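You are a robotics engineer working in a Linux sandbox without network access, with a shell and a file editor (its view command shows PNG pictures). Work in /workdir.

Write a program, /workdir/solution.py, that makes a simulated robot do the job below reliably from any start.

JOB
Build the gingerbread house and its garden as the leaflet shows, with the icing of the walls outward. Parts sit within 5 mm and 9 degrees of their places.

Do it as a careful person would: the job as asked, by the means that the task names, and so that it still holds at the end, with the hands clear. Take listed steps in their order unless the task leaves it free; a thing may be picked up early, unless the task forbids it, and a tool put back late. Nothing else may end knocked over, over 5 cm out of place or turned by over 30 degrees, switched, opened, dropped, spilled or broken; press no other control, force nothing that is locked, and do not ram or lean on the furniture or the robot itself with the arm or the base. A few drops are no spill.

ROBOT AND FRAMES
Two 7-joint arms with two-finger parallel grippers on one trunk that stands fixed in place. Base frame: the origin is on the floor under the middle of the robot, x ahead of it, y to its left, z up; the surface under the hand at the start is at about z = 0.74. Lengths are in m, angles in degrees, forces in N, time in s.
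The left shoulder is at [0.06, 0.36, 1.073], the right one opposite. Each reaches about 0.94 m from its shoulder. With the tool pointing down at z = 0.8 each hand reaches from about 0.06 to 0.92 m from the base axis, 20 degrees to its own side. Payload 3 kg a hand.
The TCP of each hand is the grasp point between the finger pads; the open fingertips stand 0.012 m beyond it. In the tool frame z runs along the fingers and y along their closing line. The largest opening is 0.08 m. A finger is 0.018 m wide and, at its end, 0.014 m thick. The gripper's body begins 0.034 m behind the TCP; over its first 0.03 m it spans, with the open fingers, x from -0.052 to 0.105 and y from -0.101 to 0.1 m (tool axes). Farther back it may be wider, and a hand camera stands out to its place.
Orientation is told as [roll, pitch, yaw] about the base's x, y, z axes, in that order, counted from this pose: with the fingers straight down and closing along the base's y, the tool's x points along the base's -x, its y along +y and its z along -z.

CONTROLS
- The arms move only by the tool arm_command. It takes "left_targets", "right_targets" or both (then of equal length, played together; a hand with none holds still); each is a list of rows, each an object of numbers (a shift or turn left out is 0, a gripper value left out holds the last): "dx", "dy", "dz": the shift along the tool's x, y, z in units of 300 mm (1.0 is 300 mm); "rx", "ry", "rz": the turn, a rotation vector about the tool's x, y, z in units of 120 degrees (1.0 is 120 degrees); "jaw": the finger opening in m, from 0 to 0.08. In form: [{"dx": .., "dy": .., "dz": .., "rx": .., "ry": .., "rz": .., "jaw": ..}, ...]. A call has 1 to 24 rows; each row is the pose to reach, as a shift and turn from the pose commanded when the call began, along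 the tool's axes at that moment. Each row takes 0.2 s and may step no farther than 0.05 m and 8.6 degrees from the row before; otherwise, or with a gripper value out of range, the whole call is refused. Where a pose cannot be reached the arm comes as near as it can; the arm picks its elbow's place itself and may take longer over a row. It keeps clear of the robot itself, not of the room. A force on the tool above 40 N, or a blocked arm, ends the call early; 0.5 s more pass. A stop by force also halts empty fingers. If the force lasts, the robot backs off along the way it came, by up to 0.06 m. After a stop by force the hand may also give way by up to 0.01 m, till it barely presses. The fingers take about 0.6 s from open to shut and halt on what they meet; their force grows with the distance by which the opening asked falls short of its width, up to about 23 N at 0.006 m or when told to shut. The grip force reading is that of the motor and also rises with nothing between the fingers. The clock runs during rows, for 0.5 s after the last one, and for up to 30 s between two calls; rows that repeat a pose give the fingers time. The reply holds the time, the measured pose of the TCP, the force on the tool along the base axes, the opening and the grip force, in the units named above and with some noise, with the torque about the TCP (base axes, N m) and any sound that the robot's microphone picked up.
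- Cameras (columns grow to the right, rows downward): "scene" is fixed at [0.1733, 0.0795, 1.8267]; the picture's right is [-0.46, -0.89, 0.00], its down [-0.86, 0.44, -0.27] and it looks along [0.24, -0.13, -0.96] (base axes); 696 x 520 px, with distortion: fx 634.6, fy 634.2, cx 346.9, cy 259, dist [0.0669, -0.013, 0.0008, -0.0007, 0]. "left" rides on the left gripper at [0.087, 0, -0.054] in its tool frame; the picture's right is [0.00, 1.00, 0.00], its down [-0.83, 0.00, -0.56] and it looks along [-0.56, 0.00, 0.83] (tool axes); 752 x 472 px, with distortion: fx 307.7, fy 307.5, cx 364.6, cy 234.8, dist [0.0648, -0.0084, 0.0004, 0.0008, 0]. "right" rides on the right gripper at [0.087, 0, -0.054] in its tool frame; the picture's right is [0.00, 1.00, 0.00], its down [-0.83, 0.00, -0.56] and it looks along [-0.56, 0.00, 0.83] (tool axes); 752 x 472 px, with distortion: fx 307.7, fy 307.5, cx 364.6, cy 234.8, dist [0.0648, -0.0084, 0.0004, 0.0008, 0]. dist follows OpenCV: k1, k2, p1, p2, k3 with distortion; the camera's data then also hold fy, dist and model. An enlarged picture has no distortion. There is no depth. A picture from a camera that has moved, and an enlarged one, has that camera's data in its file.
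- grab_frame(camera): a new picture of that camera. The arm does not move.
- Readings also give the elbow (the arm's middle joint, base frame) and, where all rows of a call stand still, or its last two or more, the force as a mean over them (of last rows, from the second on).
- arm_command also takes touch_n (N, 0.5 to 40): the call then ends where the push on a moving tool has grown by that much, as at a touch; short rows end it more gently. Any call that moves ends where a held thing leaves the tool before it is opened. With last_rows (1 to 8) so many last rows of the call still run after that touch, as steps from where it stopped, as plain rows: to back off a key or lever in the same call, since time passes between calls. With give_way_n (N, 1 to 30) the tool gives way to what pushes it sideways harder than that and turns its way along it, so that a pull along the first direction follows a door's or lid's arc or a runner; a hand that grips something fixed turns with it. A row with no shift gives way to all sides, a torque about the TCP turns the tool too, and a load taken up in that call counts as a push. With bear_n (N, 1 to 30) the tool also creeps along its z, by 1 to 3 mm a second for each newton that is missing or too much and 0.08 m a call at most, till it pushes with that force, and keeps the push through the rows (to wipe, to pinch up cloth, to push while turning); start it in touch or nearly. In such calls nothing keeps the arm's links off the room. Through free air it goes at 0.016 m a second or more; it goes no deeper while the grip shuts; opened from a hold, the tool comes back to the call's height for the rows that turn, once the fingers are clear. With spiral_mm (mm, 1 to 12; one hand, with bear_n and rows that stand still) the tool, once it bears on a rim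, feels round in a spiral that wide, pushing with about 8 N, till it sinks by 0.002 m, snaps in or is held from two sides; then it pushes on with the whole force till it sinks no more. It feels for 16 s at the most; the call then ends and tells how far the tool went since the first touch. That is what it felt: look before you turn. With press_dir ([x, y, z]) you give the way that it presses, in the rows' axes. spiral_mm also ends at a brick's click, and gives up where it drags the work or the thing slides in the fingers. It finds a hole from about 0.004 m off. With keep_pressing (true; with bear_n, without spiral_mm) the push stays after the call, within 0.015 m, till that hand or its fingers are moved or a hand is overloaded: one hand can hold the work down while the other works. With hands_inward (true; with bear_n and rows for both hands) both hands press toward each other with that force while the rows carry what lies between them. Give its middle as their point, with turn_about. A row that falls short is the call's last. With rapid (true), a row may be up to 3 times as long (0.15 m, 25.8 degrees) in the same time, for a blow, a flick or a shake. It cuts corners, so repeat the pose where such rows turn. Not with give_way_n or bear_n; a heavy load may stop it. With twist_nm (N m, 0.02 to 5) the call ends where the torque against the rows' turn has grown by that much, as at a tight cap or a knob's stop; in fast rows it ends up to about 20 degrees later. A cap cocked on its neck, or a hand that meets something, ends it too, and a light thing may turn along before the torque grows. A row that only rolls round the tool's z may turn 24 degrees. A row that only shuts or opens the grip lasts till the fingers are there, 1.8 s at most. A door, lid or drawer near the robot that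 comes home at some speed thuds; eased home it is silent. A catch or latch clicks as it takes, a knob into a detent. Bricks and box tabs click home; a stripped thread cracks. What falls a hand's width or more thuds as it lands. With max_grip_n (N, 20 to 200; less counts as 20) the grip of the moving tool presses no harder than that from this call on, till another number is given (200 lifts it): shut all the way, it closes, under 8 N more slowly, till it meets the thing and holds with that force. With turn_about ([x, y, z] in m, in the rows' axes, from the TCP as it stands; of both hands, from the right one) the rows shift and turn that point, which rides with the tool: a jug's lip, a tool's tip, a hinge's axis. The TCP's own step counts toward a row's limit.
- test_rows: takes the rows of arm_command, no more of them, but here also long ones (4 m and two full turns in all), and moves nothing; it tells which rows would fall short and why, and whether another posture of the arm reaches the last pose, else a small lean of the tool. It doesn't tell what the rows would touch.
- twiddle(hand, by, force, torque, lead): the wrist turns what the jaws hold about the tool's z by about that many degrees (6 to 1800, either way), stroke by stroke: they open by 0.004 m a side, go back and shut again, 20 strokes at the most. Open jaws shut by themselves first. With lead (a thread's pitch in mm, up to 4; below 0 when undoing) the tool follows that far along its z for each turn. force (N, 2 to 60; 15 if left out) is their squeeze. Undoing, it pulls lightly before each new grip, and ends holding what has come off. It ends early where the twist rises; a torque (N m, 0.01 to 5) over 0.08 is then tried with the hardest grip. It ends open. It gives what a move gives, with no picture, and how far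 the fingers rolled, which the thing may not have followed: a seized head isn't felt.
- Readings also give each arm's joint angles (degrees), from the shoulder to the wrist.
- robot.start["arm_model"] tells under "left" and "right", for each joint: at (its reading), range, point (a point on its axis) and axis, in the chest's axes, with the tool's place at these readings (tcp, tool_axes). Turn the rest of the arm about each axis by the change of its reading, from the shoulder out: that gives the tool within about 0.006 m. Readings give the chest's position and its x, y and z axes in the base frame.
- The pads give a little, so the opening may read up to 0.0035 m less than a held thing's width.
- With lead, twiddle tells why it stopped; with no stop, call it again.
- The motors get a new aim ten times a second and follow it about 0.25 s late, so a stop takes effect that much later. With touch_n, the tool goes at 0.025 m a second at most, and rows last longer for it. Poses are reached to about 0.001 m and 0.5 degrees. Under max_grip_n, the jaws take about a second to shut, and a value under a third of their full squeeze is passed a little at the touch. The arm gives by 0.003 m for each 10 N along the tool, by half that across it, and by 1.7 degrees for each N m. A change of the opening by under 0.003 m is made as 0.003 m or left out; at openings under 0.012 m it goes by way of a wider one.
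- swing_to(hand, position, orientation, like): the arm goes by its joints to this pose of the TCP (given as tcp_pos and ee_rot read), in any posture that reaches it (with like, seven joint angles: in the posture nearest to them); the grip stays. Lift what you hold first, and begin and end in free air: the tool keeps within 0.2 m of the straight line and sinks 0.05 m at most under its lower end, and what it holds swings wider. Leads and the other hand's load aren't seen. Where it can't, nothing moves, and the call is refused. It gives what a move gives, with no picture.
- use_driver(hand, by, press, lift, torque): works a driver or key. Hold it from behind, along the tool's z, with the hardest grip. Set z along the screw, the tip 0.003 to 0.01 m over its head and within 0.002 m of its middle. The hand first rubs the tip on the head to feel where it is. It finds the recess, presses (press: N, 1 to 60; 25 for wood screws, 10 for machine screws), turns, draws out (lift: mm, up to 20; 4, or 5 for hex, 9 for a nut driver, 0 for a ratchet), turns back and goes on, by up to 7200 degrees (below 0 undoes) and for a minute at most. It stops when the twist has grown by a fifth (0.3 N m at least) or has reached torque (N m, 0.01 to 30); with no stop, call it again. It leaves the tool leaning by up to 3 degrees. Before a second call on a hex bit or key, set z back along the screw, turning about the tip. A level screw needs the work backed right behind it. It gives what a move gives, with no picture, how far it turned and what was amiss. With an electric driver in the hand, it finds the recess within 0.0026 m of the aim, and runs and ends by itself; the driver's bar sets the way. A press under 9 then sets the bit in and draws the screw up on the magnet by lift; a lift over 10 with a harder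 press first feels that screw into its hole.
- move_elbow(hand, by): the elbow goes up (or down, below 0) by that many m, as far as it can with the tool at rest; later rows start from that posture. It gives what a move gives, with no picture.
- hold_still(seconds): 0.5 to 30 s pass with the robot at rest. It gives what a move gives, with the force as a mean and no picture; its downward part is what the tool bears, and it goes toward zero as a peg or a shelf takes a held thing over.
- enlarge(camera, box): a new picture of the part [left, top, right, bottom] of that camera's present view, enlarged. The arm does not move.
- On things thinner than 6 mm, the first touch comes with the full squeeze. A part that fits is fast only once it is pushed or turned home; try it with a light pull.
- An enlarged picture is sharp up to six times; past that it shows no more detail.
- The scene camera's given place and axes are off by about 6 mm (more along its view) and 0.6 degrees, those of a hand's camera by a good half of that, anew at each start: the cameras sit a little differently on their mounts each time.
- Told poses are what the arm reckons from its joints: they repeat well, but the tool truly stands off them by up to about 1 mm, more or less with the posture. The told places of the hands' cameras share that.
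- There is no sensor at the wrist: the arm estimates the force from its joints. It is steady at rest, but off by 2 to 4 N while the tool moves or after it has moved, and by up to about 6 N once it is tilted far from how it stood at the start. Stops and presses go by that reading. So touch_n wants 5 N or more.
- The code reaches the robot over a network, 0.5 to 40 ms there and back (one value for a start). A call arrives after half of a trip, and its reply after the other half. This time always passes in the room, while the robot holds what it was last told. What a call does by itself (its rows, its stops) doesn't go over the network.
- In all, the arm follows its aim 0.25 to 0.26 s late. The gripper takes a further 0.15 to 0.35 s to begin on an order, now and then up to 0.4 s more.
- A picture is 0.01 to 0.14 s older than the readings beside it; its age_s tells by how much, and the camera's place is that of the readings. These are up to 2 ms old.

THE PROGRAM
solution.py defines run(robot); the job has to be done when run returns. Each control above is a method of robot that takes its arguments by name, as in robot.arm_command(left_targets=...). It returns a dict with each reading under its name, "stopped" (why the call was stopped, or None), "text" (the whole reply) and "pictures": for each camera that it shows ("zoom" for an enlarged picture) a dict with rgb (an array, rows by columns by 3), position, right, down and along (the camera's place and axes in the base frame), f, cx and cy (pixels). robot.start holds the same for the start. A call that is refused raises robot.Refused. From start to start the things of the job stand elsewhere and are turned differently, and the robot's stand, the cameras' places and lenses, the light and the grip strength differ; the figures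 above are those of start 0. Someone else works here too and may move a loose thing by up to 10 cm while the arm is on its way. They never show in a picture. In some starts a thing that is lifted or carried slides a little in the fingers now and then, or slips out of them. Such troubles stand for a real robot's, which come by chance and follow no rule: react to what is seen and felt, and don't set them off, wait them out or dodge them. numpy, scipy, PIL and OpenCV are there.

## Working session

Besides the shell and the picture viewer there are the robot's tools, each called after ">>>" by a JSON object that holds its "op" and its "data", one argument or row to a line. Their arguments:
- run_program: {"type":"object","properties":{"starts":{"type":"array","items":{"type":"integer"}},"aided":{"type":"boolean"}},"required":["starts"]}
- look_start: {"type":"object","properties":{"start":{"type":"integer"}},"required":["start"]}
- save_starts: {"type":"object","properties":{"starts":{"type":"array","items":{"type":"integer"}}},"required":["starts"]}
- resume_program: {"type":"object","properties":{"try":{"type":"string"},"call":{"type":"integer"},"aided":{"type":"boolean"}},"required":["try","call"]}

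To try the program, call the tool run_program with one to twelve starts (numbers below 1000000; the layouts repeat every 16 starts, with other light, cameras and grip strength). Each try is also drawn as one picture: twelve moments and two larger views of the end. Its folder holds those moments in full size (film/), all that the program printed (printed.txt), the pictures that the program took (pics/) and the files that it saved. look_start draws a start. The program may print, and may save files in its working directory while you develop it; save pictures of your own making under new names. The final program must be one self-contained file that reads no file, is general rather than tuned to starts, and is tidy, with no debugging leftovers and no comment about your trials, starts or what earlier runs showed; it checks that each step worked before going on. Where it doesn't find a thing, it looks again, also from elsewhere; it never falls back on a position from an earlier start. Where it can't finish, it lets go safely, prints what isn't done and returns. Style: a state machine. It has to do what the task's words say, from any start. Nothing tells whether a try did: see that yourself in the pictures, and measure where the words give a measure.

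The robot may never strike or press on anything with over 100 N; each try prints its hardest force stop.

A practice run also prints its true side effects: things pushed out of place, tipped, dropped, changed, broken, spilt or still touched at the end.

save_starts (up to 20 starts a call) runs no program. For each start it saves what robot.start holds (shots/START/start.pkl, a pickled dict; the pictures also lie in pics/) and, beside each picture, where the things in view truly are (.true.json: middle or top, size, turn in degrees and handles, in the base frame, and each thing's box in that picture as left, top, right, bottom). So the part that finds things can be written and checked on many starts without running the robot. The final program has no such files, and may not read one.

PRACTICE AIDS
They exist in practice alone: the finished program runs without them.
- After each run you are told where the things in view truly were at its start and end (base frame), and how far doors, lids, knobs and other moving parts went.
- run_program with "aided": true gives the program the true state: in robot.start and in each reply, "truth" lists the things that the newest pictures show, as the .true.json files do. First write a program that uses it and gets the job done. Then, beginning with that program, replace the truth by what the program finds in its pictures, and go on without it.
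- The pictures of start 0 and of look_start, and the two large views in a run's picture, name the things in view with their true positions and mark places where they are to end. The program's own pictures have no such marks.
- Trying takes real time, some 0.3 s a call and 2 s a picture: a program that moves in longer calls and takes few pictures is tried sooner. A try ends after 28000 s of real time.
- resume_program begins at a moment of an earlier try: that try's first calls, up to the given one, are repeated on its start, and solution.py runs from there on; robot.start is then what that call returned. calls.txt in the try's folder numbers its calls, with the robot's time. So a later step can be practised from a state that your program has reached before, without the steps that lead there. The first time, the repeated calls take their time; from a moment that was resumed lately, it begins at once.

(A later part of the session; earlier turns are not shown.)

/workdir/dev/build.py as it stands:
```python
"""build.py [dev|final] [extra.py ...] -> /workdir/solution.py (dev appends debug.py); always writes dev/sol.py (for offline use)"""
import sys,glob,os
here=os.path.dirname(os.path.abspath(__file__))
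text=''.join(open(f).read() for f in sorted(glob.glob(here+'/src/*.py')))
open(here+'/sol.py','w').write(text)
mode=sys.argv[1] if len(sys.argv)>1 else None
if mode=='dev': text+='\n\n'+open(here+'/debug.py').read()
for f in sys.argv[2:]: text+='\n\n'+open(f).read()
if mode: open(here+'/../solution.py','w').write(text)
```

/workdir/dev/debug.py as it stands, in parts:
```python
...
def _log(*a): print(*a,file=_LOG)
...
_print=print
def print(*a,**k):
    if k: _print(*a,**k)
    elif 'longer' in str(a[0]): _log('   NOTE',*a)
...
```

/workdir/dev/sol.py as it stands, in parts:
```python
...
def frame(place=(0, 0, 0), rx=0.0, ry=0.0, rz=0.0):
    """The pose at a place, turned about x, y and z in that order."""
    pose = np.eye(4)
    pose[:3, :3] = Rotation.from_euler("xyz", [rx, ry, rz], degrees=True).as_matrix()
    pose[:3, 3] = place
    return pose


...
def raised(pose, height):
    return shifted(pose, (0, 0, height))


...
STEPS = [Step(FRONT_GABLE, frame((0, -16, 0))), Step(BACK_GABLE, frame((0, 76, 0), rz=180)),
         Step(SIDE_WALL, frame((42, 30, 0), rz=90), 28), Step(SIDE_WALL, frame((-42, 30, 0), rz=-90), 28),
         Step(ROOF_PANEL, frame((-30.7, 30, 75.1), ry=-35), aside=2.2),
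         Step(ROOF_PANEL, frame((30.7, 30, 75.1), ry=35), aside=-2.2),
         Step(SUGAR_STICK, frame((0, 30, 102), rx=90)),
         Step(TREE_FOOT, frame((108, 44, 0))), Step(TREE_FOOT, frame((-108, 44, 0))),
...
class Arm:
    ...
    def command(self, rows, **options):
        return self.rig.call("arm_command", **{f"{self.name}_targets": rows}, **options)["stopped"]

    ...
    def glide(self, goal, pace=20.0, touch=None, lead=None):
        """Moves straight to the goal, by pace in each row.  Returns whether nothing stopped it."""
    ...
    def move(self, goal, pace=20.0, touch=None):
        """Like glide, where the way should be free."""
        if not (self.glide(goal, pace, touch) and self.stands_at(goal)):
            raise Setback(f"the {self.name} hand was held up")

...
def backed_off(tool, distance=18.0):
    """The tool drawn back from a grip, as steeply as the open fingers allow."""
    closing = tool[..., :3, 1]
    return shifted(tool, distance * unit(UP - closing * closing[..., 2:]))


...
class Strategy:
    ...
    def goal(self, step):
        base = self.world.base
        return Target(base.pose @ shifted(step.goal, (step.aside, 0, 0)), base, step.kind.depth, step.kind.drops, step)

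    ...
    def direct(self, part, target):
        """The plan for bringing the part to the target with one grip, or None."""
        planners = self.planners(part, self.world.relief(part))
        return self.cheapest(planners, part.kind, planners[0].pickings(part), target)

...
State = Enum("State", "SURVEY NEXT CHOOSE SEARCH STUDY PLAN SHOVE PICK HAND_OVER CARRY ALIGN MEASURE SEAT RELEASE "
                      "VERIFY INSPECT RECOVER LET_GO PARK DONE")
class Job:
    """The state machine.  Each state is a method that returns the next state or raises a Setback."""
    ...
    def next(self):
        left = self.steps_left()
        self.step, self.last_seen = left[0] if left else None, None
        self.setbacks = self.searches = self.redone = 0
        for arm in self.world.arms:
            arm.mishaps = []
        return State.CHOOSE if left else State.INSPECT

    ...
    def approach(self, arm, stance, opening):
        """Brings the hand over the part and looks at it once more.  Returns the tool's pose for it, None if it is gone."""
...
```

```bash
cd /workdir && awk '/^4 CHOOSE/,0' runs/029_start88/log.txt | cut -c1-190 | head -120
```

```text
4 CHOOSE call 167 clock 289
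   cpu 4.5
4 STUDY call 167 clock 289
   #134 refine ROOF v[173, 176] q=0.98/0.98 s369 d=[-0.7 -0.5  0.6  0.1  0.3 -0.2]
      at [ 676.4 -335.4  759.     0.2    0.2 -155.1] rivals []
4 PLAN call 176 clock 307
   roof panel right cost 1.5 w 20 hold [ 0.  0. 22.  0. -0.  0.] gap 7 tool [ 676.3 -335.3  781.    -0.2   -0.2   24.9]
4 PICK call 176 clock 307
   #135 approach ROOF v[180] q=0.96/0.96 s181 d=[-0.  -0.1 -0.2 -0.   0.2 -0.1]
   opening 18.6 squeeze 9 width 20
4 CARRY call 184 clock 322
   cost 1.2 gap 7 drop 2.0 height 16 tool [ 528.6   59.1  853.2   -0.    35.  -162.5]
4 ALIGN call 187 clock 330
   #136 follow BASE v[189] q=1.00/1.00 s231 d=[-0.1  0.  -0.1  0.  -0.   0. ]
   #137 anchor BASE v[189] q=1.00/1.00 s233 d=[-0.1  0.  -0.1  0.   0.   0. ]
   #138 has_turned ROOF v[189] q=0.75/0.75 s96 d=[ 0.2 -0.1 -0.1 -0.  -0.2 -0.1]
   #139 rival ROOF v[189] q=0.74/0.74 s96 d=[-6.2 -0.1  0.7 -0.  16.7 -0.1]
   #140 rival ROOF v[189] q=0.77/0.77 s97 d=[  6.5  -0.    0.7   0.1 -16.6   0. ]
4 SEAT call 189 clock 331
4 RELEASE call 191 clock 334
4 VERIFY call 194 clock 338
   #141 follow BASE v[196] q=1.00/1.00 s272 d=[-0.3  0.3  0.   0.  -0.   0. ]
   #142 anchor BASE v[196] q=1.00/1.00 s272 d=[-0.3  0.3  0.   0.  -0.   0. ]
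   #143 judge ROOF v[196] q=0.45/0.45 s64 d=[-0.  -0.1 -0.   0.  -0.3 -0.5]
   #144 judge ROOF v[196] q=0.52/0.52 s75 d=[-0.9 -0.1 -0.5  0.7  2.4  0.1]
   #145 anchor BASE v[201] q=1.00/1.00 s223 d=[-0.3 -0.1  0.1 -0.  -0.  -0. ]
   #146 anchor BASE v[205] q=0.92/0.92 s84 d=[ 1.1  0.7  0.2 -0.  -0.  -0.3]
   #147 judge ROOF v[205, 201, 196] q=0.39/0.43 s134 d=[-0.1 -0.1  0.1 -0.1 -0.2 -0.5]
   #148 judge ROOF v[205, 201, 196] q=0.46/0.33 s143 d=[-2.3  0.3 -2.   0.3  7.9  0.8]
   SETBACK the part does not sit in its place
4 RECOVER call 205 clock 355
4 CHOOSE call 205 clock 355
4 SEARCH call 205 clock 355
   #149 follow BASE v[208, 211, 215] q=0.97/0.99 s739 d=[-0.2 -0.1 -0.1 -0.  -0.  -0. ]
   #150 fit_part UPPER_TREE v[208, 211, 215] q=0.80/0.75 s165 d=[ 0.3 -0.5 -0.1 -1.1 -1.9  0.2]
   #151 fit_part LOWER_TREE v[208, 211, 215] q=0.67/0.43 s131 d=[-0.3  1.9  0.5  1.3 -0.5 -0.1]
   #152 fit_part LOWER_TREE v[208, 211, 215] q=0.65/0.20 s94 d=[ 0.2  2.1  0.3  0.8 -0.6  0.3]
   #153 fit_part FENCE v[208, 211, 215] q=0.94/0.95 s265 d=[-0.5  0.8  0.1 -0.9 -0.9  1. ]
   #154 fit_part FENCE v[208, 211, 215] q=0.89/0.95 s233 d=[-0.8  0.2  0.1  0.8 -0.5  0.8]
   #155 fit_part CANE v[208, 211, 215] q=0.72/0.00 s155 d=[ 0.6 -0.3  0.3 -1.1  0.7 -3.6]
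   #156 fit_part CANE v[208, 211, 215] q=0.82/0.00 s132 d=[-0.  -0.8  0.2 -1.  -0.1 -2.2]
   #157 refine ROOF v[208, 211, 215] q=0.84/0.81 s292 d=[ 0.8 -2.1 -0.6 -0.  -0.1  0.3]
      at [ 668.9 -215.7  758.5    0.1   -0.1  -90. ] rivals []
   #158 refine STICK v[208, 211, 215] q=0.90/0.93 s263 d=[  0.5  -0.3  -0.4 179.8  -0.1  -0.2]
      at [ 595.8 -131.5  747.    45.6   90.  -135.1] rivals [(0.91, 180)]
   #159 refine RED_GUMDROP v[208, 211, 215] q=1.00/1.00 s84 d=[-0.7 -0.4 -0.2 -0.  -0.  -7.9]
      at [624.6 -99.  740.1   0.   -0.   22. ] rivals [(0.99, 180), (0.7, 92)]
   #160 refine RED_GUMDROP v[208, 211, 215] q=1.00/1.00 s87 d=[-0.9 -0.3 -0.3  0.  -0.  -1.4]
      at [ 665.5 -102.4  740.2    0.    -0.1   20.1] rivals [(0.98, 180), (0.65, 92)]
   #161 refine GREEN_GUMDROP v[208, 211, 215] q=0.99/0.00 s72 d=[-0.8 -0.3 -0.2 -0.  -0.1 -1.5]
      at [ 545.4 -249.2  758.1   -0.    -0.    19.4] rivals [(0.94, 92), (0.94, 180)]
   #162 refine GREEN_GUMDROP v[208, 211, 215] q=0.95/0.00 s53 d=[ -1.6  -9.    8.8 -66.6  73.1  64.5]
      at [ 495.7 -367.4  767.2 -179.7   88.1 -105.3] rivals [(0.99, 88), (0.95, 89)]
   cpu 6.3
4 CHOOSE call 215 clock 371
   cpu 3.5
4 STUDY call 215 clock 371
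   #163 refine ROOF v[220, 223] q=0.95/0.98 s355 d=[ -0.1   0.4   0.5   0.5   0.1 179.9]
      at [ 669.3 -215.6  759.    -0.1   -0.3   89.9] rivals []
4 PLAN call 223 clock 394
   roof panel right cost 1.5 w 20 hold [ 0.  0. 22.  0. -0.  0.] gap 7 tool [ 669.3 -215.7  781.    -0.1   -0.3   89.9]
4 PICK call 223 clock 394
   #164 approach ROOF v[227] q=0.95/0.95 s181 d=[-0.   0.3 -0.1  0.  -0.1  0. ]
   opening 18.6 squeeze 9 width 20
4 CARRY call 231 clock 409
   STOP 233 swing_to stopped (right hand): the held thing left the tool; the commanded pose is now the measured one [array([-1.9,  0.4, -0.3]), array([-1.1,  2.9,  3. ])]
   SETBACK the right arm was stopped: stopped (right hand): the held thing left the tool; the commanded pose is now the measured one
4 RECOVER call 233 clock 412
4 CHOOSE call 237 clock 418
4 SEARCH call 237 clock 418
   #165 overlook BASE v[241, 243] q=0.67/0.77 s568 d=[ 2.9 -0.5  0.  -0.  -0.   0. ]
   #166 overlook RACK v[241, 243] q=0.89/0.72 s222 d=[ 0.1 -1.9  0.   0.  -0.  -0.5]
   #167 overlook BOARD v[241, 243] q=0.81/0.87 s195 d=[-2.1 -1.3  0.   0.   0.  -0. ]
   #168 follow BOARD v[247, 251, 254] q=0.69/0.77 s236 d=[-0.2  0.  -0.3  0.   0.   0. ]
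   #169 fit_part CANE v[247, 251, 254] q=0.13/0.15 s31 d=[-1.1  0.2 -0.  -0.6  0.2 -1.5]
   #170 refine STICK v[247, 251, 254] q=0.36/0.00 s81 d=[  -0.2   -2.6   -0.2 -179.1    0.     0.1]
      at [ 596.1 -128.9  747.2   -1.    89.9   -2.7] rivals [(0.32, 175)]
   #171 refine LOLLIPOP v[247, 251, 254] q=0.64/0.93 s41 d=[ 3.2  3.6 -7.2 -0.8 15.8 -0.6]
      at [ 461.2 -222.3  766.7   -6.3   73.    24.6] rivals []
   #172 refine RED_GUMDROP v[247, 251, 254] q=0.00/0.00 s0 d=[-0.  -0.  -0.1 -0.   0.  -2. ]
      at [624.6 -99.  740.    0.    0.   20. ] rivals [(0.0, 92), (0.0, 92)]
   #173 refine RED_GUMDROP v[247, 251, 254] q=0.45/0.70 s43 d=[  -2.7   -9.7    9.4  110.3   32.9 -106.9]
      at [ 666.3 -112.5  749.6 -179.9   88.2   53.4] rivals [(0.49, 88), (0.4, 176)]
   #174 refine GREEN_GUMDROP v[247, 251, 254] q=0.87/0.92 s74 d=[ 0.6  1.   0.   0.  -0.  -0.6]
      at [ 545.6 -248.1  758.1    0.    -0.1   18.8] rivals [(0.91, 180), (0.68, 92)]
   #175 fit_part CANE v[247, 251, 254] q=0.15/0.17 s34 d=[-0.2  0.2  0.  -0.9  1.2 -6.8]
   #176 fit_part CANE v[247, 251, 254] q=0.10/0.00 s17 d=[-1.6 -0.  -0.6 -0.3 -4.4 23.6]
   #177 fit_part CANE v[247, 251, 254] q=0.00/0.00 s1 d=[ 1.8  0.7 -0.  -1.6  4.3  7.3]
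   #178 refine CANE v[247, 251, 254] q=0.63/0.00 s99 d=[ 0.1 -0.1 -0.1  0.  -0.2  0.4]
      at [ 547.6 -129.7  748.    30.9   38.6   25.3] rivals []
   #179 refine ROOF v[247, 251, 254] q=0.89/0.91 s378 d=[ 0.   0.   0.2 -0.1  0.2  0.1]
      at [ 667.3 -123.1  757.2   -5.7   16.9  -91.4] rivals []
   #180 refine RED_GUMDROP v[247, 251, 254] q=0.80/0.72 s44 d=[-0.3 -0.8 -0.8 -4.1  1.7 31.5]
      at [618.8 -78.  740.1   0.   -0.   25.9] rivals [(0.77, 180), (0.71, 92)]
   cpu 17.8
4 CHOOSE call 254 clock 440
   cpu 3.4
4 STUDY call 254 clock 440
   #181 refine ROOF v[257, 260] q=0.85/0.82 s253 d=[ 0.6 -0.2 -0.8  0.4 -0.2 -0.2]
      at [ 667.  -123.5  756.2   -5.4   16.7  -91.6] rivals []
4 PLAN call 260 clock 469
   roof panel right cost 1.9 w 20 hold [ 0.  0. 24.  0. 35.  0.] gap 7 tool [ 669.1 -130.4  779.1    5.4   18.2   91.6]
4 PICK call 260 clock 469
   #182 approach ROOF v[264] q=0.95/0.95 s110 d=[ 0.   0.5 -0.  -0.2  0.   0.6]
   opening 18.6 squeeze 8 width 20
4 CARRY call 268 clock 484
   STOP 271 arm_command row 14 (right hand): the force on the tool changed by as much as was asked; the commanded pose now lies on the row's line, as far along as the tool got [array([ 1. , 
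   SETBACK the right hand met something on its way
4 RECOVER call 271 clock 492
4 CARRY call 272 clock 493
   STOP 273 arm_command row 2 (right hand): the force on the tool changed by as much as was asked; the commanded pose now lies on the row's line, as far along as the tool got [array([ 0.9, -
   SETBACK the right hand was held up
4 RECOVER call 273 clock 495
4 CARRY call 274 clock 496
   STOP 275 arm_command row 2 (right hand): the force on the tool changed by as much as was asked; the commanded pose now lies on the row's line, as far along as the tool got [array([ 0.7, -
   SETBACK the right hand was held up
4 RECOVER call 275 clock 497
4 CARRY call 276 clock 498
   cost 1.6 gap 7 drop 0.8 height 40 tool [ 669.1 -130.4  779.1   -8.3   51.5  -96.6]
4 ALIGN call 279 clock 506
```

```bash
cd /workdir && ls runs/029_start86/ && sed -n '118,126p;262,345p' runs/029_start86/calls.txt | cut -c1-200
```

```text
calls.txt
film
film.png
log.txt
pics
printed.txt
rec.pkl
solution.py
118 214.7 s hold_still
119 214.7 s enlarge
120 216.9 s arm_command
121 219.0 s arm_command
122 220.9 s arm_command
123 222.9 s arm_command
124 224.9 s arm_command
125 227.1 s swing_to
126 229.4 s swing_to
262 447.3 s arm_command
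263 448.3 s hold_still
264 448.4 s grab_frame
265 458.1 s arm_command
266 461.1 s swing_to
267 463.4 s arm_command
268 464.4 s hold_still
269 464.5 s enlarge
270 466.4 s arm_command
271 468.6 s arm_command
272 471.3 s arm_command
273 473.2 s arm_command
274 476.4 s swing_to
275 478.6 s swing_to
276 480.5 s arm_command
277 483.6 s swing_to
278 488.8 s arm_command
279 489.8 s hold_still
280 489.8 s grab_frame
281 491.4 s arm_command
282 494.3 s arm_command
283 495.3 s hold_still
284 495.4 s grab_frame
285 497.0 s arm_command
286 498.3 s arm_command
287 499.6 s arm_command
288 500.7 s hold_still
289 500.7 s grab_frame
290 502.5 s arm_command
291 503.9 s arm_command
292 507.2 s swing_to
293 510.5 s arm_command
294 511.6 s hold_still
295 511.6 s enlarge
296 513.8 s arm_command
297 515.9 s arm_command
298 518.3 s arm_command
299 520.3 s arm_command
300 521.9 s arm_command
301 524.4 s swing_to
302 526.9 s swing_to
303 530.2 s arm_command
304 531.2 s hold_still
305 531.2 s grab_frame
306 532.8 s arm_command
307 535.8 s arm_command
308 536.8 s hold_still
309 536.8 s grab_frame
310 538.4 s arm_command
311 539.7 s arm_command
312 541.1 s arm_command
313 542.1 s hold_still
314 542.1 s grab_frame
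315 555.9 s arm_command
316 557.4 s arm_command
317 560.1 s swing_to
318 562.7 s swing_to
319 563.7 s hold_still
320 563.8 s enlarge
321 565.7 s arm_command
322 567.9 s arm_command
323 570.7 s arm_command
324 572.6 s arm_command
325 574.8 s arm_command
326 577.1 s swing_to
327 582.0 s arm_command
328 583.0 s hold_still
329 583.1 s grab_frame
330 584.2 s arm_command
331 586.8 s arm_command
332 587.8 s hold_still
333 587.8 s grab_frame
334 589.4 s arm_command
335 592.7 s arm_command
336 593.7 s hold_still
337 593.8 s grab_frame
338 595.3 s arm_command
339 596.6 s arm_command
340 598.0 s arm_command
341 599.0 s hold_still
342 599.0 s grab_frame
343 601.0 s arm_command
344 603.8 s swing_to
345 605.9 s arm_command
```

```bash
cd /workdir && cat runs/029_start*/log.txt | grep "opening" | awk '{k=$6; s=$4; n[k]++; if(s>m[k])m[k]=s; if(s>16)b[k]=b[k]" "$2"/"s} END{for(k in n) print k,n[k],m[k],b[k]}'; grep -l "broken" -r runs/*/ --include=*.txt 2>/dev/null | head
```

```text
17.5 59 14 
4.4 1 22  3.1/22
9.8 22 28  8.9/26 9.2/23 8.9/27 8.9/27 8.9/28 8.9/28 9.2/23 9.2/24 9.0/20
29.3 18 14 
8 113 34  6.3/25 6.7/29 6.3/26 7.0/25 6.3/30 6.3/27 6.3/26 6.3/24 6.7/24 7.0/18 7.3/19 7.3/19 7.3/19 7.3/19 7.3/20 7.3/20 7.0/20 7.0/20 7.3/17 7.3/17 7.3/17 7.1/17 7.3/17 7.3/17 7.3/17 7.2/17 7.4/19 7.2/19 7.2/18 6.9/19 7.3/18 7.3/17 6.9/18 7.3/18 7.3/18 7.3/18 7.3/18 6.9/18 7.3/20 6.1/24 6.1/31 7.4/17 6.5/30 6.3/31 6.7/26 5.9/34 7.3/18 7.3/18 6.4/29 6.4/25 6.7/25 6.9/24 6.9/27 6.7/24 6.7/26 6.7/26 6.2/26 6.5/24 6.7/26 6.5/22 6.5/24 6.5/25 7.0/25 6.5/26 6.3/24 6.5/26 7.4/19 7.4/17 7.0/17 7.4/18 7.4/18 7.0/18 7.0/18 7.4/17 7.0/18 6.8/18 7.0/19 7.2/18 7.0/20 7.0/19 7.2/20
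10 7 23  9.2/19 8.9/23 9.1/17
14 12 19  13.1/19 12.7/17 13.1/18
20 27 13 
```

View /workdir/runs/029_start86/film.png

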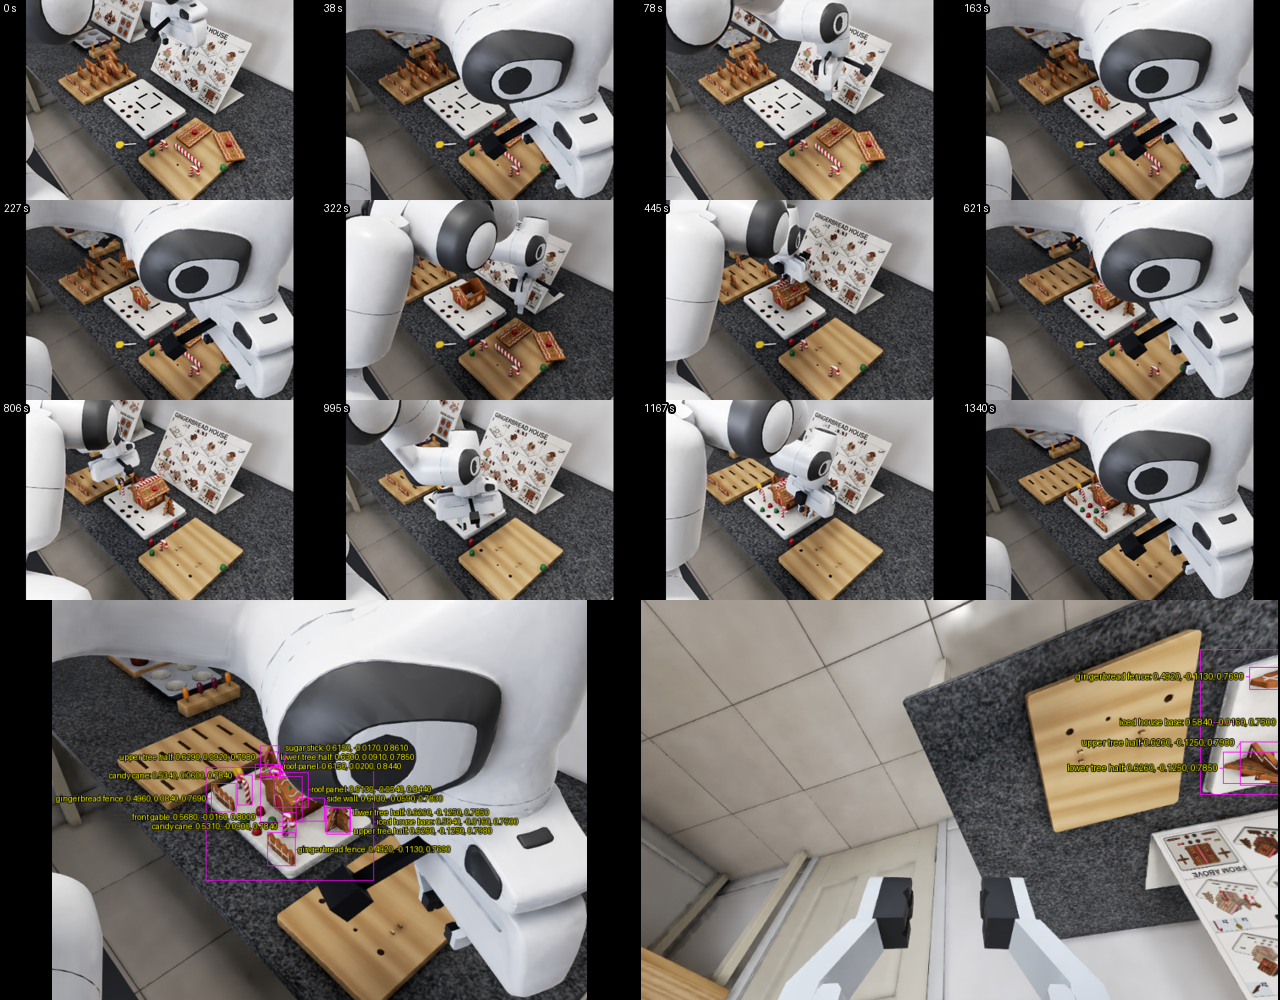

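```bash
cd /workdir && ls runs/029_start86/film; ls runs/029_start86/pics | head -5; cat runs/029_start86/printed.txt; grep -h -A3 "^[79] \|^10 \|^8 " runs/029_start86/log.txt | grep -v "rival\|anchor\|follow" | cut -c1-170 | head -70
```

```text
00_0s.png
01_38s.png
02_78s.png
03_163s.png
04_227s.png
05_322s.png
06_445s.png
07_621s.png
08_806s.png
09_995s.png
10_1167s.png
11_1340s.png
000_left.json
000_left.png
000_right.json
000_right.png
000_scene.json
7 CHOOSE call 264 clock 448
   cpu 8.0
7 PLAN call 264 clock 448
   lower tree half left cost 1.3 w 8 hold [ 0.  0. 38.  0. 15.  0.] gap 7 tool [493.2 217.9 796.1   0.2  14.9 -87.3]
7 PICK call 264 clock 448
   #177 approach LOWER_TREE v[269] q=0.97/0.97 s138 d=[-0.5 -0.2  0.  -0.5 -0.  -0.7]
   opening 7.3 squeeze 18 width 8
7 CARRY call 273 clock 473
   cost 0.8 gap 7 drop 1.5 height 26 tool [ 626.1 -125.1  798.     0.    15.   -91. ]
7 ALIGN call 278 clock 489
   #180 has_turned LOWER_TREE v[280] q=0.91/0.91 s96 d=[ 0.2 -0.3  0.2 -0.2  0.  -0.2]
--
7 SEAT call 280 clock 490
   #187 has_turned LOWER_TREE v[284] q=0.87/0.87 s83 d=[ 0.2  0.2 -0.1  0.4  0.  -0.3]
--
7 RELEASE call 284 clock 495
7 VERIFY call 287 clock 500
   #194 judge LOWER_TREE v[289] q=0.76/0.76 s107 d=[ 0.6 -0.6  0.6  0.1 -0.1 -1.3]
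--
8 CHOOSE call 289 clock 501
8 PLAN call 289 clock 501
   lower tree half left cost 1.3 w 8 hold [ 0.  0. 38.  0. 15.  0.] gap 7 tool [489.5 324.2 796.1  -0.3  14.8 -87.7]
8 PICK call 289 clock 501
   #196 approach LOWER_TREE v[295] q=0.97/0.97 s138 d=[-0.1  0.1  0.1 -0.1  0.  -0.7]
   opening 6.3 squeeze 12 width 8
8 CARRY call 299 clock 520
   cost 0.8 gap 7 drop 1.5 height 26 tool [629.7  90.9 798.   -0.   15.   89. ]
8 ALIGN call 303 clock 530
   #199 has_turned LOWER_TREE v[305] q=0.94/0.94 s100 d=[ 1.  -0.3  0.3 -0.3 -0.4 -0. ]
--
8 SEAT call 305 clock 531
   #206 has_turned LOWER_TREE v[309] q=0.91/0.91 s88 d=[ 0.1 -0.3 -0.  -0.4  0.1 -0.1]
--
8 RELEASE call 309 clock 537
8 VERIFY call 312 clock 541
   #213 judge LOWER_TREE v[314] q=0.90/0.90 s130 d=[ 0.7  0.2  0.2 -0.2  0.1 -0.8]
--
9 CHOOSE call 314 clock 542
   cpu 11.6
9 PLAN call 314 clock 542
   upper tree half left cost 2.4 w 8 hold [ 0.  0. 65.  0. -0.  0.] gap 7 tool [658.7 206.3 809.2  -0.8   1.1 -88.5]
9 PICK call 314 clock 542
   #215 approach UPPER_TREE v[320] q=0.93/0.93 s105 d=[-0.4  0.3 -0.   0.2 -0.  -1.3]
   opening 6.3 squeeze 10 width 8
9 CARRY call 324 clock 573
   cost 1.7 gap 7 drop 17 height 73 tool [ 626.1 -125.1  825.    -0.     0.   179. ]
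9 ALIGN call 327 clock 582
   #218 has_turned UPPER_TREE v[329] q=0.95/0.95 s89 d=[-0.  -0.5  0.3 -0.3  0.1 -0.5]
--
9 ALIGN call 331 clock 587
   #225 has_turned UPPER_TREE v[333] q=0.90/0.90 s57 d=[ 0.9 -1.   0.5 -0.8 -0.4 -0.7]
--
9 SEAT call 333 clock 588
   #232 has_turned UPPER_TREE v[337] q=0.85/0.85 s38 d=[ 0.8 -0.   0.6  0.  -0.2  0. ]
--
9 RELEASE call 337 clock 594
9 VERIFY call 340 clock 598
   #237 judge UPPER_TREE v[342] q=0.92/0.92 s41 d=[ 0.5 -0.1  0.5 -0.4  0.   0.6]
--
10 CHOOSE call 342 clock 599
10 PLAN call 342 clock 599
   upper tree half left cost 2.1 w 8 hold [ 0.  0. 65.  0. -0.  0.] gap 7 tool [598.4 345.6 809.   -0.2  -0.6 -87.7]
10 PICK call 342 clock 599
   #239 approach UPPER_TREE v[347] q=0.86/0.86 s100 d=[ 1.3  0.9  0.1  0.1  0.1 -0.6]
   opening 5.9 squeeze 9 width 8
10 CARRY call 351 clock 616
   cost 1.4 gap 7 drop 17 height 73 tool [629.7  90.9 825.    0.   -0.   -1. ]
10 ALIGN call 354 clock 623
   #242 has_turned UPPER_TREE v[356] q=0.99/0.99 s99 d=[ 0.3 -0.2  0.2 -0.1 -0.  -0.5]
--
```

```bash
cd /workdir && printf 'def run(robot):\n    pass\n' > solution.py && grep -n "^1[01] " runs/029_start86/log.txt | cut -c1-60
```

```text
384:10 CHOOSE call 342 clock 599
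385:10 PLAN call 342 clock 599
387:10 PICK call 342 clock 599
390:10 CARRY call 351 clock 616
392:10 ALIGN call 354 clock 623
400:10 ALIGN call 358 clock 627
408:10 SEAT call 360 clock 628
413:10 RELEASE call 364 clock 634
414:10 VERIFY call 367 clock 639
420:11 CHOOSE call 369 clock 640
421:11 STUDY call 369 clock 640
424:11 PLAN call 378 clock 655
426:11 PICK call 378 clock 655
429:11 CARRY call 390 clock 682
431:11 ALIGN call 394 clock 694
438:11 MEASURE call 396 clock 695
450:11 ALIGN call 406 clock 707
457:11 ALIGN call 410 clock 712
464:11 SEAT call 412 clock 713
473:11 RELEASE call 418 clock 720
474:11 VERIFY call 421 clock 724
```

>>> {"op": "resume_program", "data": {
  "try": "029_start86",
  "call": 314
}}

```text
start 86: the program ran to its end; ended at 542 s after 0 calls; force stops 0; side effects: house fir0 broken; picture: runs/030_start86/film.png
truly, at the start (base frame, m): iced house base middle [0.584, -0.016, 0.75], turned -91.0 degrees; back gable middle [0.654, 0.319, 0.798], turned -88.0 degrees; front gable middle [0.602, 0.233, 0.798], turned -88.0 degrees; side wall middle [0.544, 0.326, 0.781], turned -88.0 degrees; side wall middle [0.548, 0.22, 0.781], turned -88.0 degrees; lower tree half middle [0.489, 0.324, 0.783], turned -88.0 degrees; gingerbread fence middle [0.434, 0.322, 0.767], turned -88.0 degrees; lower tree half middle [0.493, 0.218, 0.783], turned -88.0 degrees; gingerbread fence middle [0.438, 0.216, 0.767], turned -88.0 degrees; upper tree half middle [0.658, 0.207, 0.782], turned -88.0 degrees; roof panel middle [0.616, -0.272, 0.769], turned -89.0 degrees; candy cane middle [0.477, -0.259, 0.782], turned -89.0 degrees; upper tree half middle [0.598, 0.345, 0.782], turned -88.0 degrees; roof panel middle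 [0.663, -0.387, 0.769], turned 150.0 degrees; candy cane middle [0.479, -0.395, 0.782], turned -89.0 degrees; sugar stick middle [0.526, -0.325, 0.765], turned -89.0 degrees
truly, at the end (base frame, m): iced house base middle [0.584, -0.016, 0.75], turned -91.0 degrees; back gable middle [0.66, -0.018, 0.8], turned 89.0 degrees; front gable middle [0.568, -0.016, 0.8], turned -91.0 degrees; side wall middle [0.613, -0.059, 0.783], turned -1.0 degrees; lower tree half middle [0.63, 0.091, 0.785], turned 89.0 degrees; gingerbread fence middle [0.435, 0.322, 0.767], turned -88.0 degrees; lower tree half middle [0.626, -0.125, 0.785], turned -91.0 degrees; gingerbread fence middle [0.438, 0.216, 0.767], turned -88.0 degrees; upper tree half middle [0.659, 0.207, 0.782], turned -88.0 degrees; roof panel middle [0.615, 0.02, 0.844], turned -91.0 degrees; candy cane middle [0.477, -0.259, 0.782], turned -89.0 degrees; upper tree half middle [0.599, 0.345, 0.782], turned -88.0 degrees; roof panel middle [0.613, -0.053, 0.844], turned -91.0 degrees; candy cane middle [0.479, -0.395, 0.782], turned -89.0 degrees; sugar stick middle [0.614, -0.017, 0.861], turned -1.0 degrees; red gumdrop middle [0.481, -0.189, 0.75], turned 171.0 degrees
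```

>>> {"op": "resume_program", "data": {
  "try": "029_start86",
  "call": 289
}}

```text
start 86: the program ran to its end; ended at 501 s after 0 calls; force stops 0; side effects: none; picture: runs/031_start86/film.png
truly, at the start (base frame, m): iced house base middle [0.584, -0.016, 0.75], turned -91.0 degrees; back gable middle [0.654, 0.319, 0.798], turned -88.0 degrees; front gable middle [0.602, 0.233, 0.798], turned -88.0 degrees; side wall middle [0.544, 0.326, 0.781], turned -88.0 degrees; side wall middle [0.548, 0.22, 0.781], turned -88.0 degrees; lower tree half middle [0.489, 0.324, 0.783], turned -88.0 degrees; gingerbread fence middle [0.434, 0.322, 0.767], turned -88.0 degrees; lower tree half middle [0.493, 0.218, 0.783], turned -88.0 degrees; gingerbread fence middle [0.438, 0.216, 0.767], turned -88.0 degrees; upper tree half middle [0.658, 0.207, 0.782], turned -88.0 degrees; roof panel middle [0.616, -0.272, 0.769], turned -89.0 degrees; candy cane middle [0.477, -0.259, 0.782], turned -89.0 degrees; upper tree half middle [0.598, 0.345, 0.782], turned -88.0 degrees; roof panel middle [0.663, -0.387, 0.769], turned 150.0 degrees; candy cane middle [0.479, -0.395, 0.782], turned -89.0 degrees; sugar stick middle [0.526, -0.325, 0.765], turned -89.0 degrees
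truly, at the end (base frame, m): iced house base middle [0.584, -0.016, 0.75], turned -91.0 degrees; back gable middle [0.66, -0.018, 0.8], turned 89.0 degrees; front gable middle [0.568, -0.016, 0.8], turned -91.0 degrees; side wall middle [0.613, -0.059, 0.783], turned -1.0 degrees; lower tree half middle [0.49, 0.324, 0.783], turned -88.0 degrees; gingerbread fence middle [0.435, 0.322, 0.767], turned -88.0 degrees; lower tree half middle [0.626, -0.125, 0.785], turned -91.0 degrees; gingerbread fence middle [0.438, 0.216, 0.767], turned -88.0 degrees; upper tree half middle [0.659, 0.207, 0.782], turned -88.0 degrees; roof panel middle [0.615, 0.02, 0.844], turned -91.0 degrees; candy cane middle [0.477, -0.259, 0.782], turned -89.0 degrees; upper tree half middle [0.599, 0.345, 0.782], turned -88.0 degrees; roof panel middle [0.613, -0.053, 0.844], turned -91.0 degrees; candy cane middle [0.479, -0.395, 0.782], turned -89.0 degrees; sugar stick middle [0.614, -0.017, 0.861], turned -1.0 degrees; red gumdrop middle [0.481, -0.189, 0.75], turned 171.0 degrees
```

```bash
cd /workdir && cat > solution.py <<'E'
def run(robot):
    def show(r): print({k:r[k] for k in ('clock','left_tcp_pos','left_wrist_force','left_wrist_torque','left_grip_width','left_gripper_force')})
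    show(robot.start)
    r=robot.arm_command(left_targets=[{'jaw':0.0043}]*3,max_grip_n=20); show(r); print(r['text'][:600])
    show(robot.hold_still(seconds=1))
E
```

```text
(no output)
```

>>> {"op": "resume_program", "data": {
  "try": "029_start86",
  "call": 297
}}

```text
start 86: the program ran to its end; ended at 520 s after 2 calls; force stops 0; side effects: house fir0 broken; house fir0 is still touched; picture: runs/032_start86/film.png
truly, at the start (base frame, m): iced house base middle [0.584, -0.016, 0.75], turned -91.0 degrees; back gable middle [0.654, 0.319, 0.798], turned -88.0 degrees; front gable middle [0.602, 0.233, 0.798], turned -88.0 degrees; side wall middle [0.544, 0.326, 0.781], turned -88.0 degrees; side wall middle [0.548, 0.22, 0.781], turned -88.0 degrees; lower tree half middle [0.489, 0.324, 0.783], turned -88.0 degrees; gingerbread fence middle [0.434, 0.322, 0.767], turned -88.0 degrees; lower tree half middle [0.493, 0.218, 0.783], turned -88.0 degrees; gingerbread fence middle [0.438, 0.216, 0.767], turned -88.0 degrees; upper tree half middle [0.658, 0.207, 0.782], turned -88.0 degrees; roof panel middle [0.616, -0.272, 0.769], turned -89.0 degrees; candy cane middle [0.477, -0.259, 0.782], turned -89.0 degrees; upper tree half middle [0.598, 0.345, 0.782], turned -88.0 degrees; roof panel middle [0.663, -0.387, 0.769], turned 150.0 degrees; candy cane middle [0.479, -0.395, 0.782], turned -89.0 degrees; sugar stick middle [0.526, -0.325, 0.765], turned -89.0 degrees
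truly, at the end (base frame, m): iced house base middle [0.584, -0.016, 0.75], turned -91.0 degrees; back gable middle [0.66, -0.018, 0.8], turned 89.0 degrees; front gable middle [0.568, -0.016, 0.8], turned -91.0 degrees; side wall middle [0.613, -0.059, 0.783], turned -1.0 degrees; lower tree half middle [0.49, 0.324, 0.784], turned -88.0 degrees; gingerbread fence middle [0.435, 0.322, 0.767], turned -88.0 degrees; lower tree half middle [0.626, -0.125, 0.785], turned -91.0 degrees; gingerbread fence middle [0.438, 0.216, 0.767], turned -88.0 degrees; upper tree half middle [0.659, 0.207, 0.782], turned -88.0 degrees; roof panel middle [0.615, 0.02, 0.844], turned -91.0 degrees; candy cane middle [0.477, -0.259, 0.782], turned -89.0 degrees; upper tree half middle [0.599, 0.345, 0.782], turned -88.0 degrees; roof panel middle [0.613, -0.053, 0.844], turned -91.0 degrees; candy cane middle [0.479, -0.395, 0.782], turned -89.0 degrees; sugar stick middle [0.614, -0.017, 0.861], turned -1.0 degrees; red gumdrop middle [0.481, -0.189, 0.75], turned 171.0 degrees
{'clock': 515.9, 'left_tcp_pos': [0.4899, 0.3245, 0.7958], 'left_wrist_force': [-0.6, -0.2, 1.9], 'left_wrist_torque': [-0.04, -0.02, 0.16], 'left_grip_width': 0.0221, 'left_gripper_force': 0.0}
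{'clock': 518.3, 'left_tcp_pos': [0.49, 0.3244, 0.7961], 'left_wrist_force': [-0.1, -0.5, 2.5], 'left_wrist_torque': [0.02, -0.01, 0.1], 'left_grip_width': 0.0063, 'left_gripper_force': 12.0}
clock: 518.3
left_tcp_pos: [0.49, 0.3244, 0.7961]
left_ee_rot: [-0.3, 14.9, -88.0]
left_wrist_force: [-0.1, -0.5, 2.5]
left_mean force: [-0.47, -0.27, 2.12]
left_wrist_torque: [0.02, -0.01, 0.1]
left_grip_width: 0.0063
left_gripper_force: 12.0
left_joint angles: [4.8, 16.8, 0.5, 145.2, -37.5, 24.9, -47.6]
left_elbow: [0.23, 0.3451, 1.3522]
right_tcp_pos: [0.3503, -0.5399, 1.1205]
right_ee_rot: [0.0, 0.2, -20.0]
right_wrist_force: [-0.8, -2.8, -1.1]
right_mean force: [-0.79, -2.86, -1.18]
right_wrist_torque: [0.23, 0.07, -0.14]
right_grip_width: 0.0281
right_gripper_force: 0.1
right_joint angle
{'clock': 519.9, 'left_tcp_pos': [0.4899, 0.3244, 0.7961], 'left_wrist_force': [-0.6, -0.7, 2.5], 'left_wrist_torque': [0.02, -0.03, 0.09], 'left_grip_width': 0.0063, 'left_gripper_force': 12.2}
```

```bash
cd /workdir && cat > solution.py <<'E'
def run(robot):
    def show(r): print([r[k] for k in ('clock','left_tcp_pos','left_wrist_force','left_grip_width','left_gripper_force')])
    r=robot.arm_command(left_targets=[{'jaw':0.012}]*2,max_grip_n=20); show(r)
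    r=robot.arm_command(left_targets=[{'jaw':0.0085}]*2,max_grip_n=20); show(r)
    r=robot.arm_command(left_targets=[{'jaw':0.0043}]*2,max_grip_n=20); show(r)
    show(robot.hold_still(seconds=1))
E
```

```text
(no output)
```

>>> {"op": "resume_program", "data": {
  "try": "029_start86",
  "call": 297
}}

```text
start 86: the program ran to its end; ended at 522 s after 4 calls; force stops 0; side effects: house fir0 is still touched; picture: runs/033_start86/film.png
truly, at the start (base frame, m): iced house base middle [0.584, -0.016, 0.75], turned -91.0 degrees; back gable middle [0.654, 0.319, 0.798], turned -88.0 degrees; front gable middle [0.602, 0.233, 0.798], turned -88.0 degrees; side wall middle [0.544, 0.326, 0.781], turned -88.0 degrees; side wall middle [0.548, 0.22, 0.781], turned -88.0 degrees; lower tree half middle [0.489, 0.324, 0.783], turned -88.0 degrees; gingerbread fence middle [0.434, 0.322, 0.767], turned -88.0 degrees; lower tree half middle [0.493, 0.218, 0.783], turned -88.0 degrees; gingerbread fence middle [0.438, 0.216, 0.767], turned -88.0 degrees; upper tree half middle [0.658, 0.207, 0.782], turned -88.0 degrees; roof panel middle [0.616, -0.272, 0.769], turned -89.0 degrees; candy cane middle [0.477, -0.259, 0.782], turned -89.0 degrees; upper tree half middle [0.598, 0.345, 0.782], turned -88.0 degrees; roof panel middle [0.663, -0.387, 0.769], turned 150.0 degrees; candy cane middle [0.479, -0.395, 0.782], turned -89.0 degrees; sugar stick middle [0.526, -0.325, 0.765], turned -89.0 degrees
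truly, at the end (base frame, m): iced house base middle [0.584, -0.016, 0.75], turned -91.0 degrees; front gable middle [0.568, -0.016, 0.8], turned -91.0 degrees; side wall middle [0.613, -0.059, 0.783], turned -1.0 degrees; lower tree half middle [0.49, 0.324, 0.784], turned -88.0 degrees; gingerbread fence middle [0.435, 0.322, 0.767], turned -88.0 degrees; lower tree half middle [0.626, -0.125, 0.785], turned -91.0 degrees; gingerbread fence middle [0.438, 0.216, 0.767], turned -88.0 degrees; upper tree half middle [0.659, 0.207, 0.782], turned -88.0 degrees; roof panel middle [0.615, 0.02, 0.844], turned -91.0 degrees; candy cane middle [0.477, -0.259, 0.782], turned -89.0 degrees; upper tree half middle [0.599, 0.345, 0.782], turned -88.0 degrees; roof panel middle [0.613, -0.053, 0.844], turned -91.0 degrees; candy cane middle [0.479, -0.395, 0.782], turned -89.0 degrees; sugar stick middle [0.614, -0.017, 0.861], turned -1.0 degrees; red gumdrop middle [0.481, -0.189, 0.75], turned 171.0 degrees; green gumdrop middle [0.442, -0.238, 0.768], turned 22.0 degrees
[517.8, [0.4899, 0.3245, 0.7958], [-0.7, -0.2, 1.8], 0.0112, 0.1]
[519.3, [0.4899, 0.3245, 0.7958], [-0.7, -0.1, 1.9], 0.0102, 0.1]
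[520.9, [0.49, 0.3244, 0.7963], [-0.1, -0.6, 1.5], 0.0063, 9.6]
[522.4, [0.4901, 0.3245, 0.7965], [-0.1, -0.5, 1.7], 0.0063, 10.1]
```

```bash
cd /workdir && cat > dev/x_close.py <<'E'
def _exp(self):
    w=self.world; rng=np.random.default_rng(1)
    method=int(round(w.rig.robot.start['left_tcp_pos'][0]*1e4))%3
    out=[]
    def rows(*ws): return [{'jaw':x/1000} for x in ws]
    for part in w.parts[:10]:
        step=next(s for s in STEPS if s.kind is part.kind); self.step=step; self.part=part
        plan=self.strategy.direct(part,self.strategy.goal(step))
        if not plan: continue
        arm=plan.arm
        tool=self.approach(arm,plan.pick,22)
        arm.move(backed_off(tool),5); res=[]
        for k in range(16):
            arm.glide(tool@frame((0,rng.uniform(-1.5,1.5),0)),6,lead=backed_off(tool,4))
            if method==0: arm.command(rows(4.3,4.3,4.3),max_grip_n=20)
            elif method==1: arm.command(rows(12,12,4.3,4.3,4.3),max_grip_n=20)
            else: arm.command(rows(13.6,10.5,7.4,4.3,4.3),max_grip_n=20)
            res.append((arm.opening,arm.squeeze)); arm.command(rows(22,22),max_grip_n=20)
        arm.move(raised(tool,60),10); out+=res
        _log('RES',method,part.kind.name,np.round(res,1).tolist())
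    out=np.array(out); _print('method',method,'n',len(out),'opening',np.percentile(out[:,0],[0,10,50,90,100]),'squeeze',np.percentile(out[:,1],[0,10,50,90,100]))
    return State.DONE
Job.next=_exp
E
python dev/build.py dev dev/x_close.py
```

```text
(no output)
```

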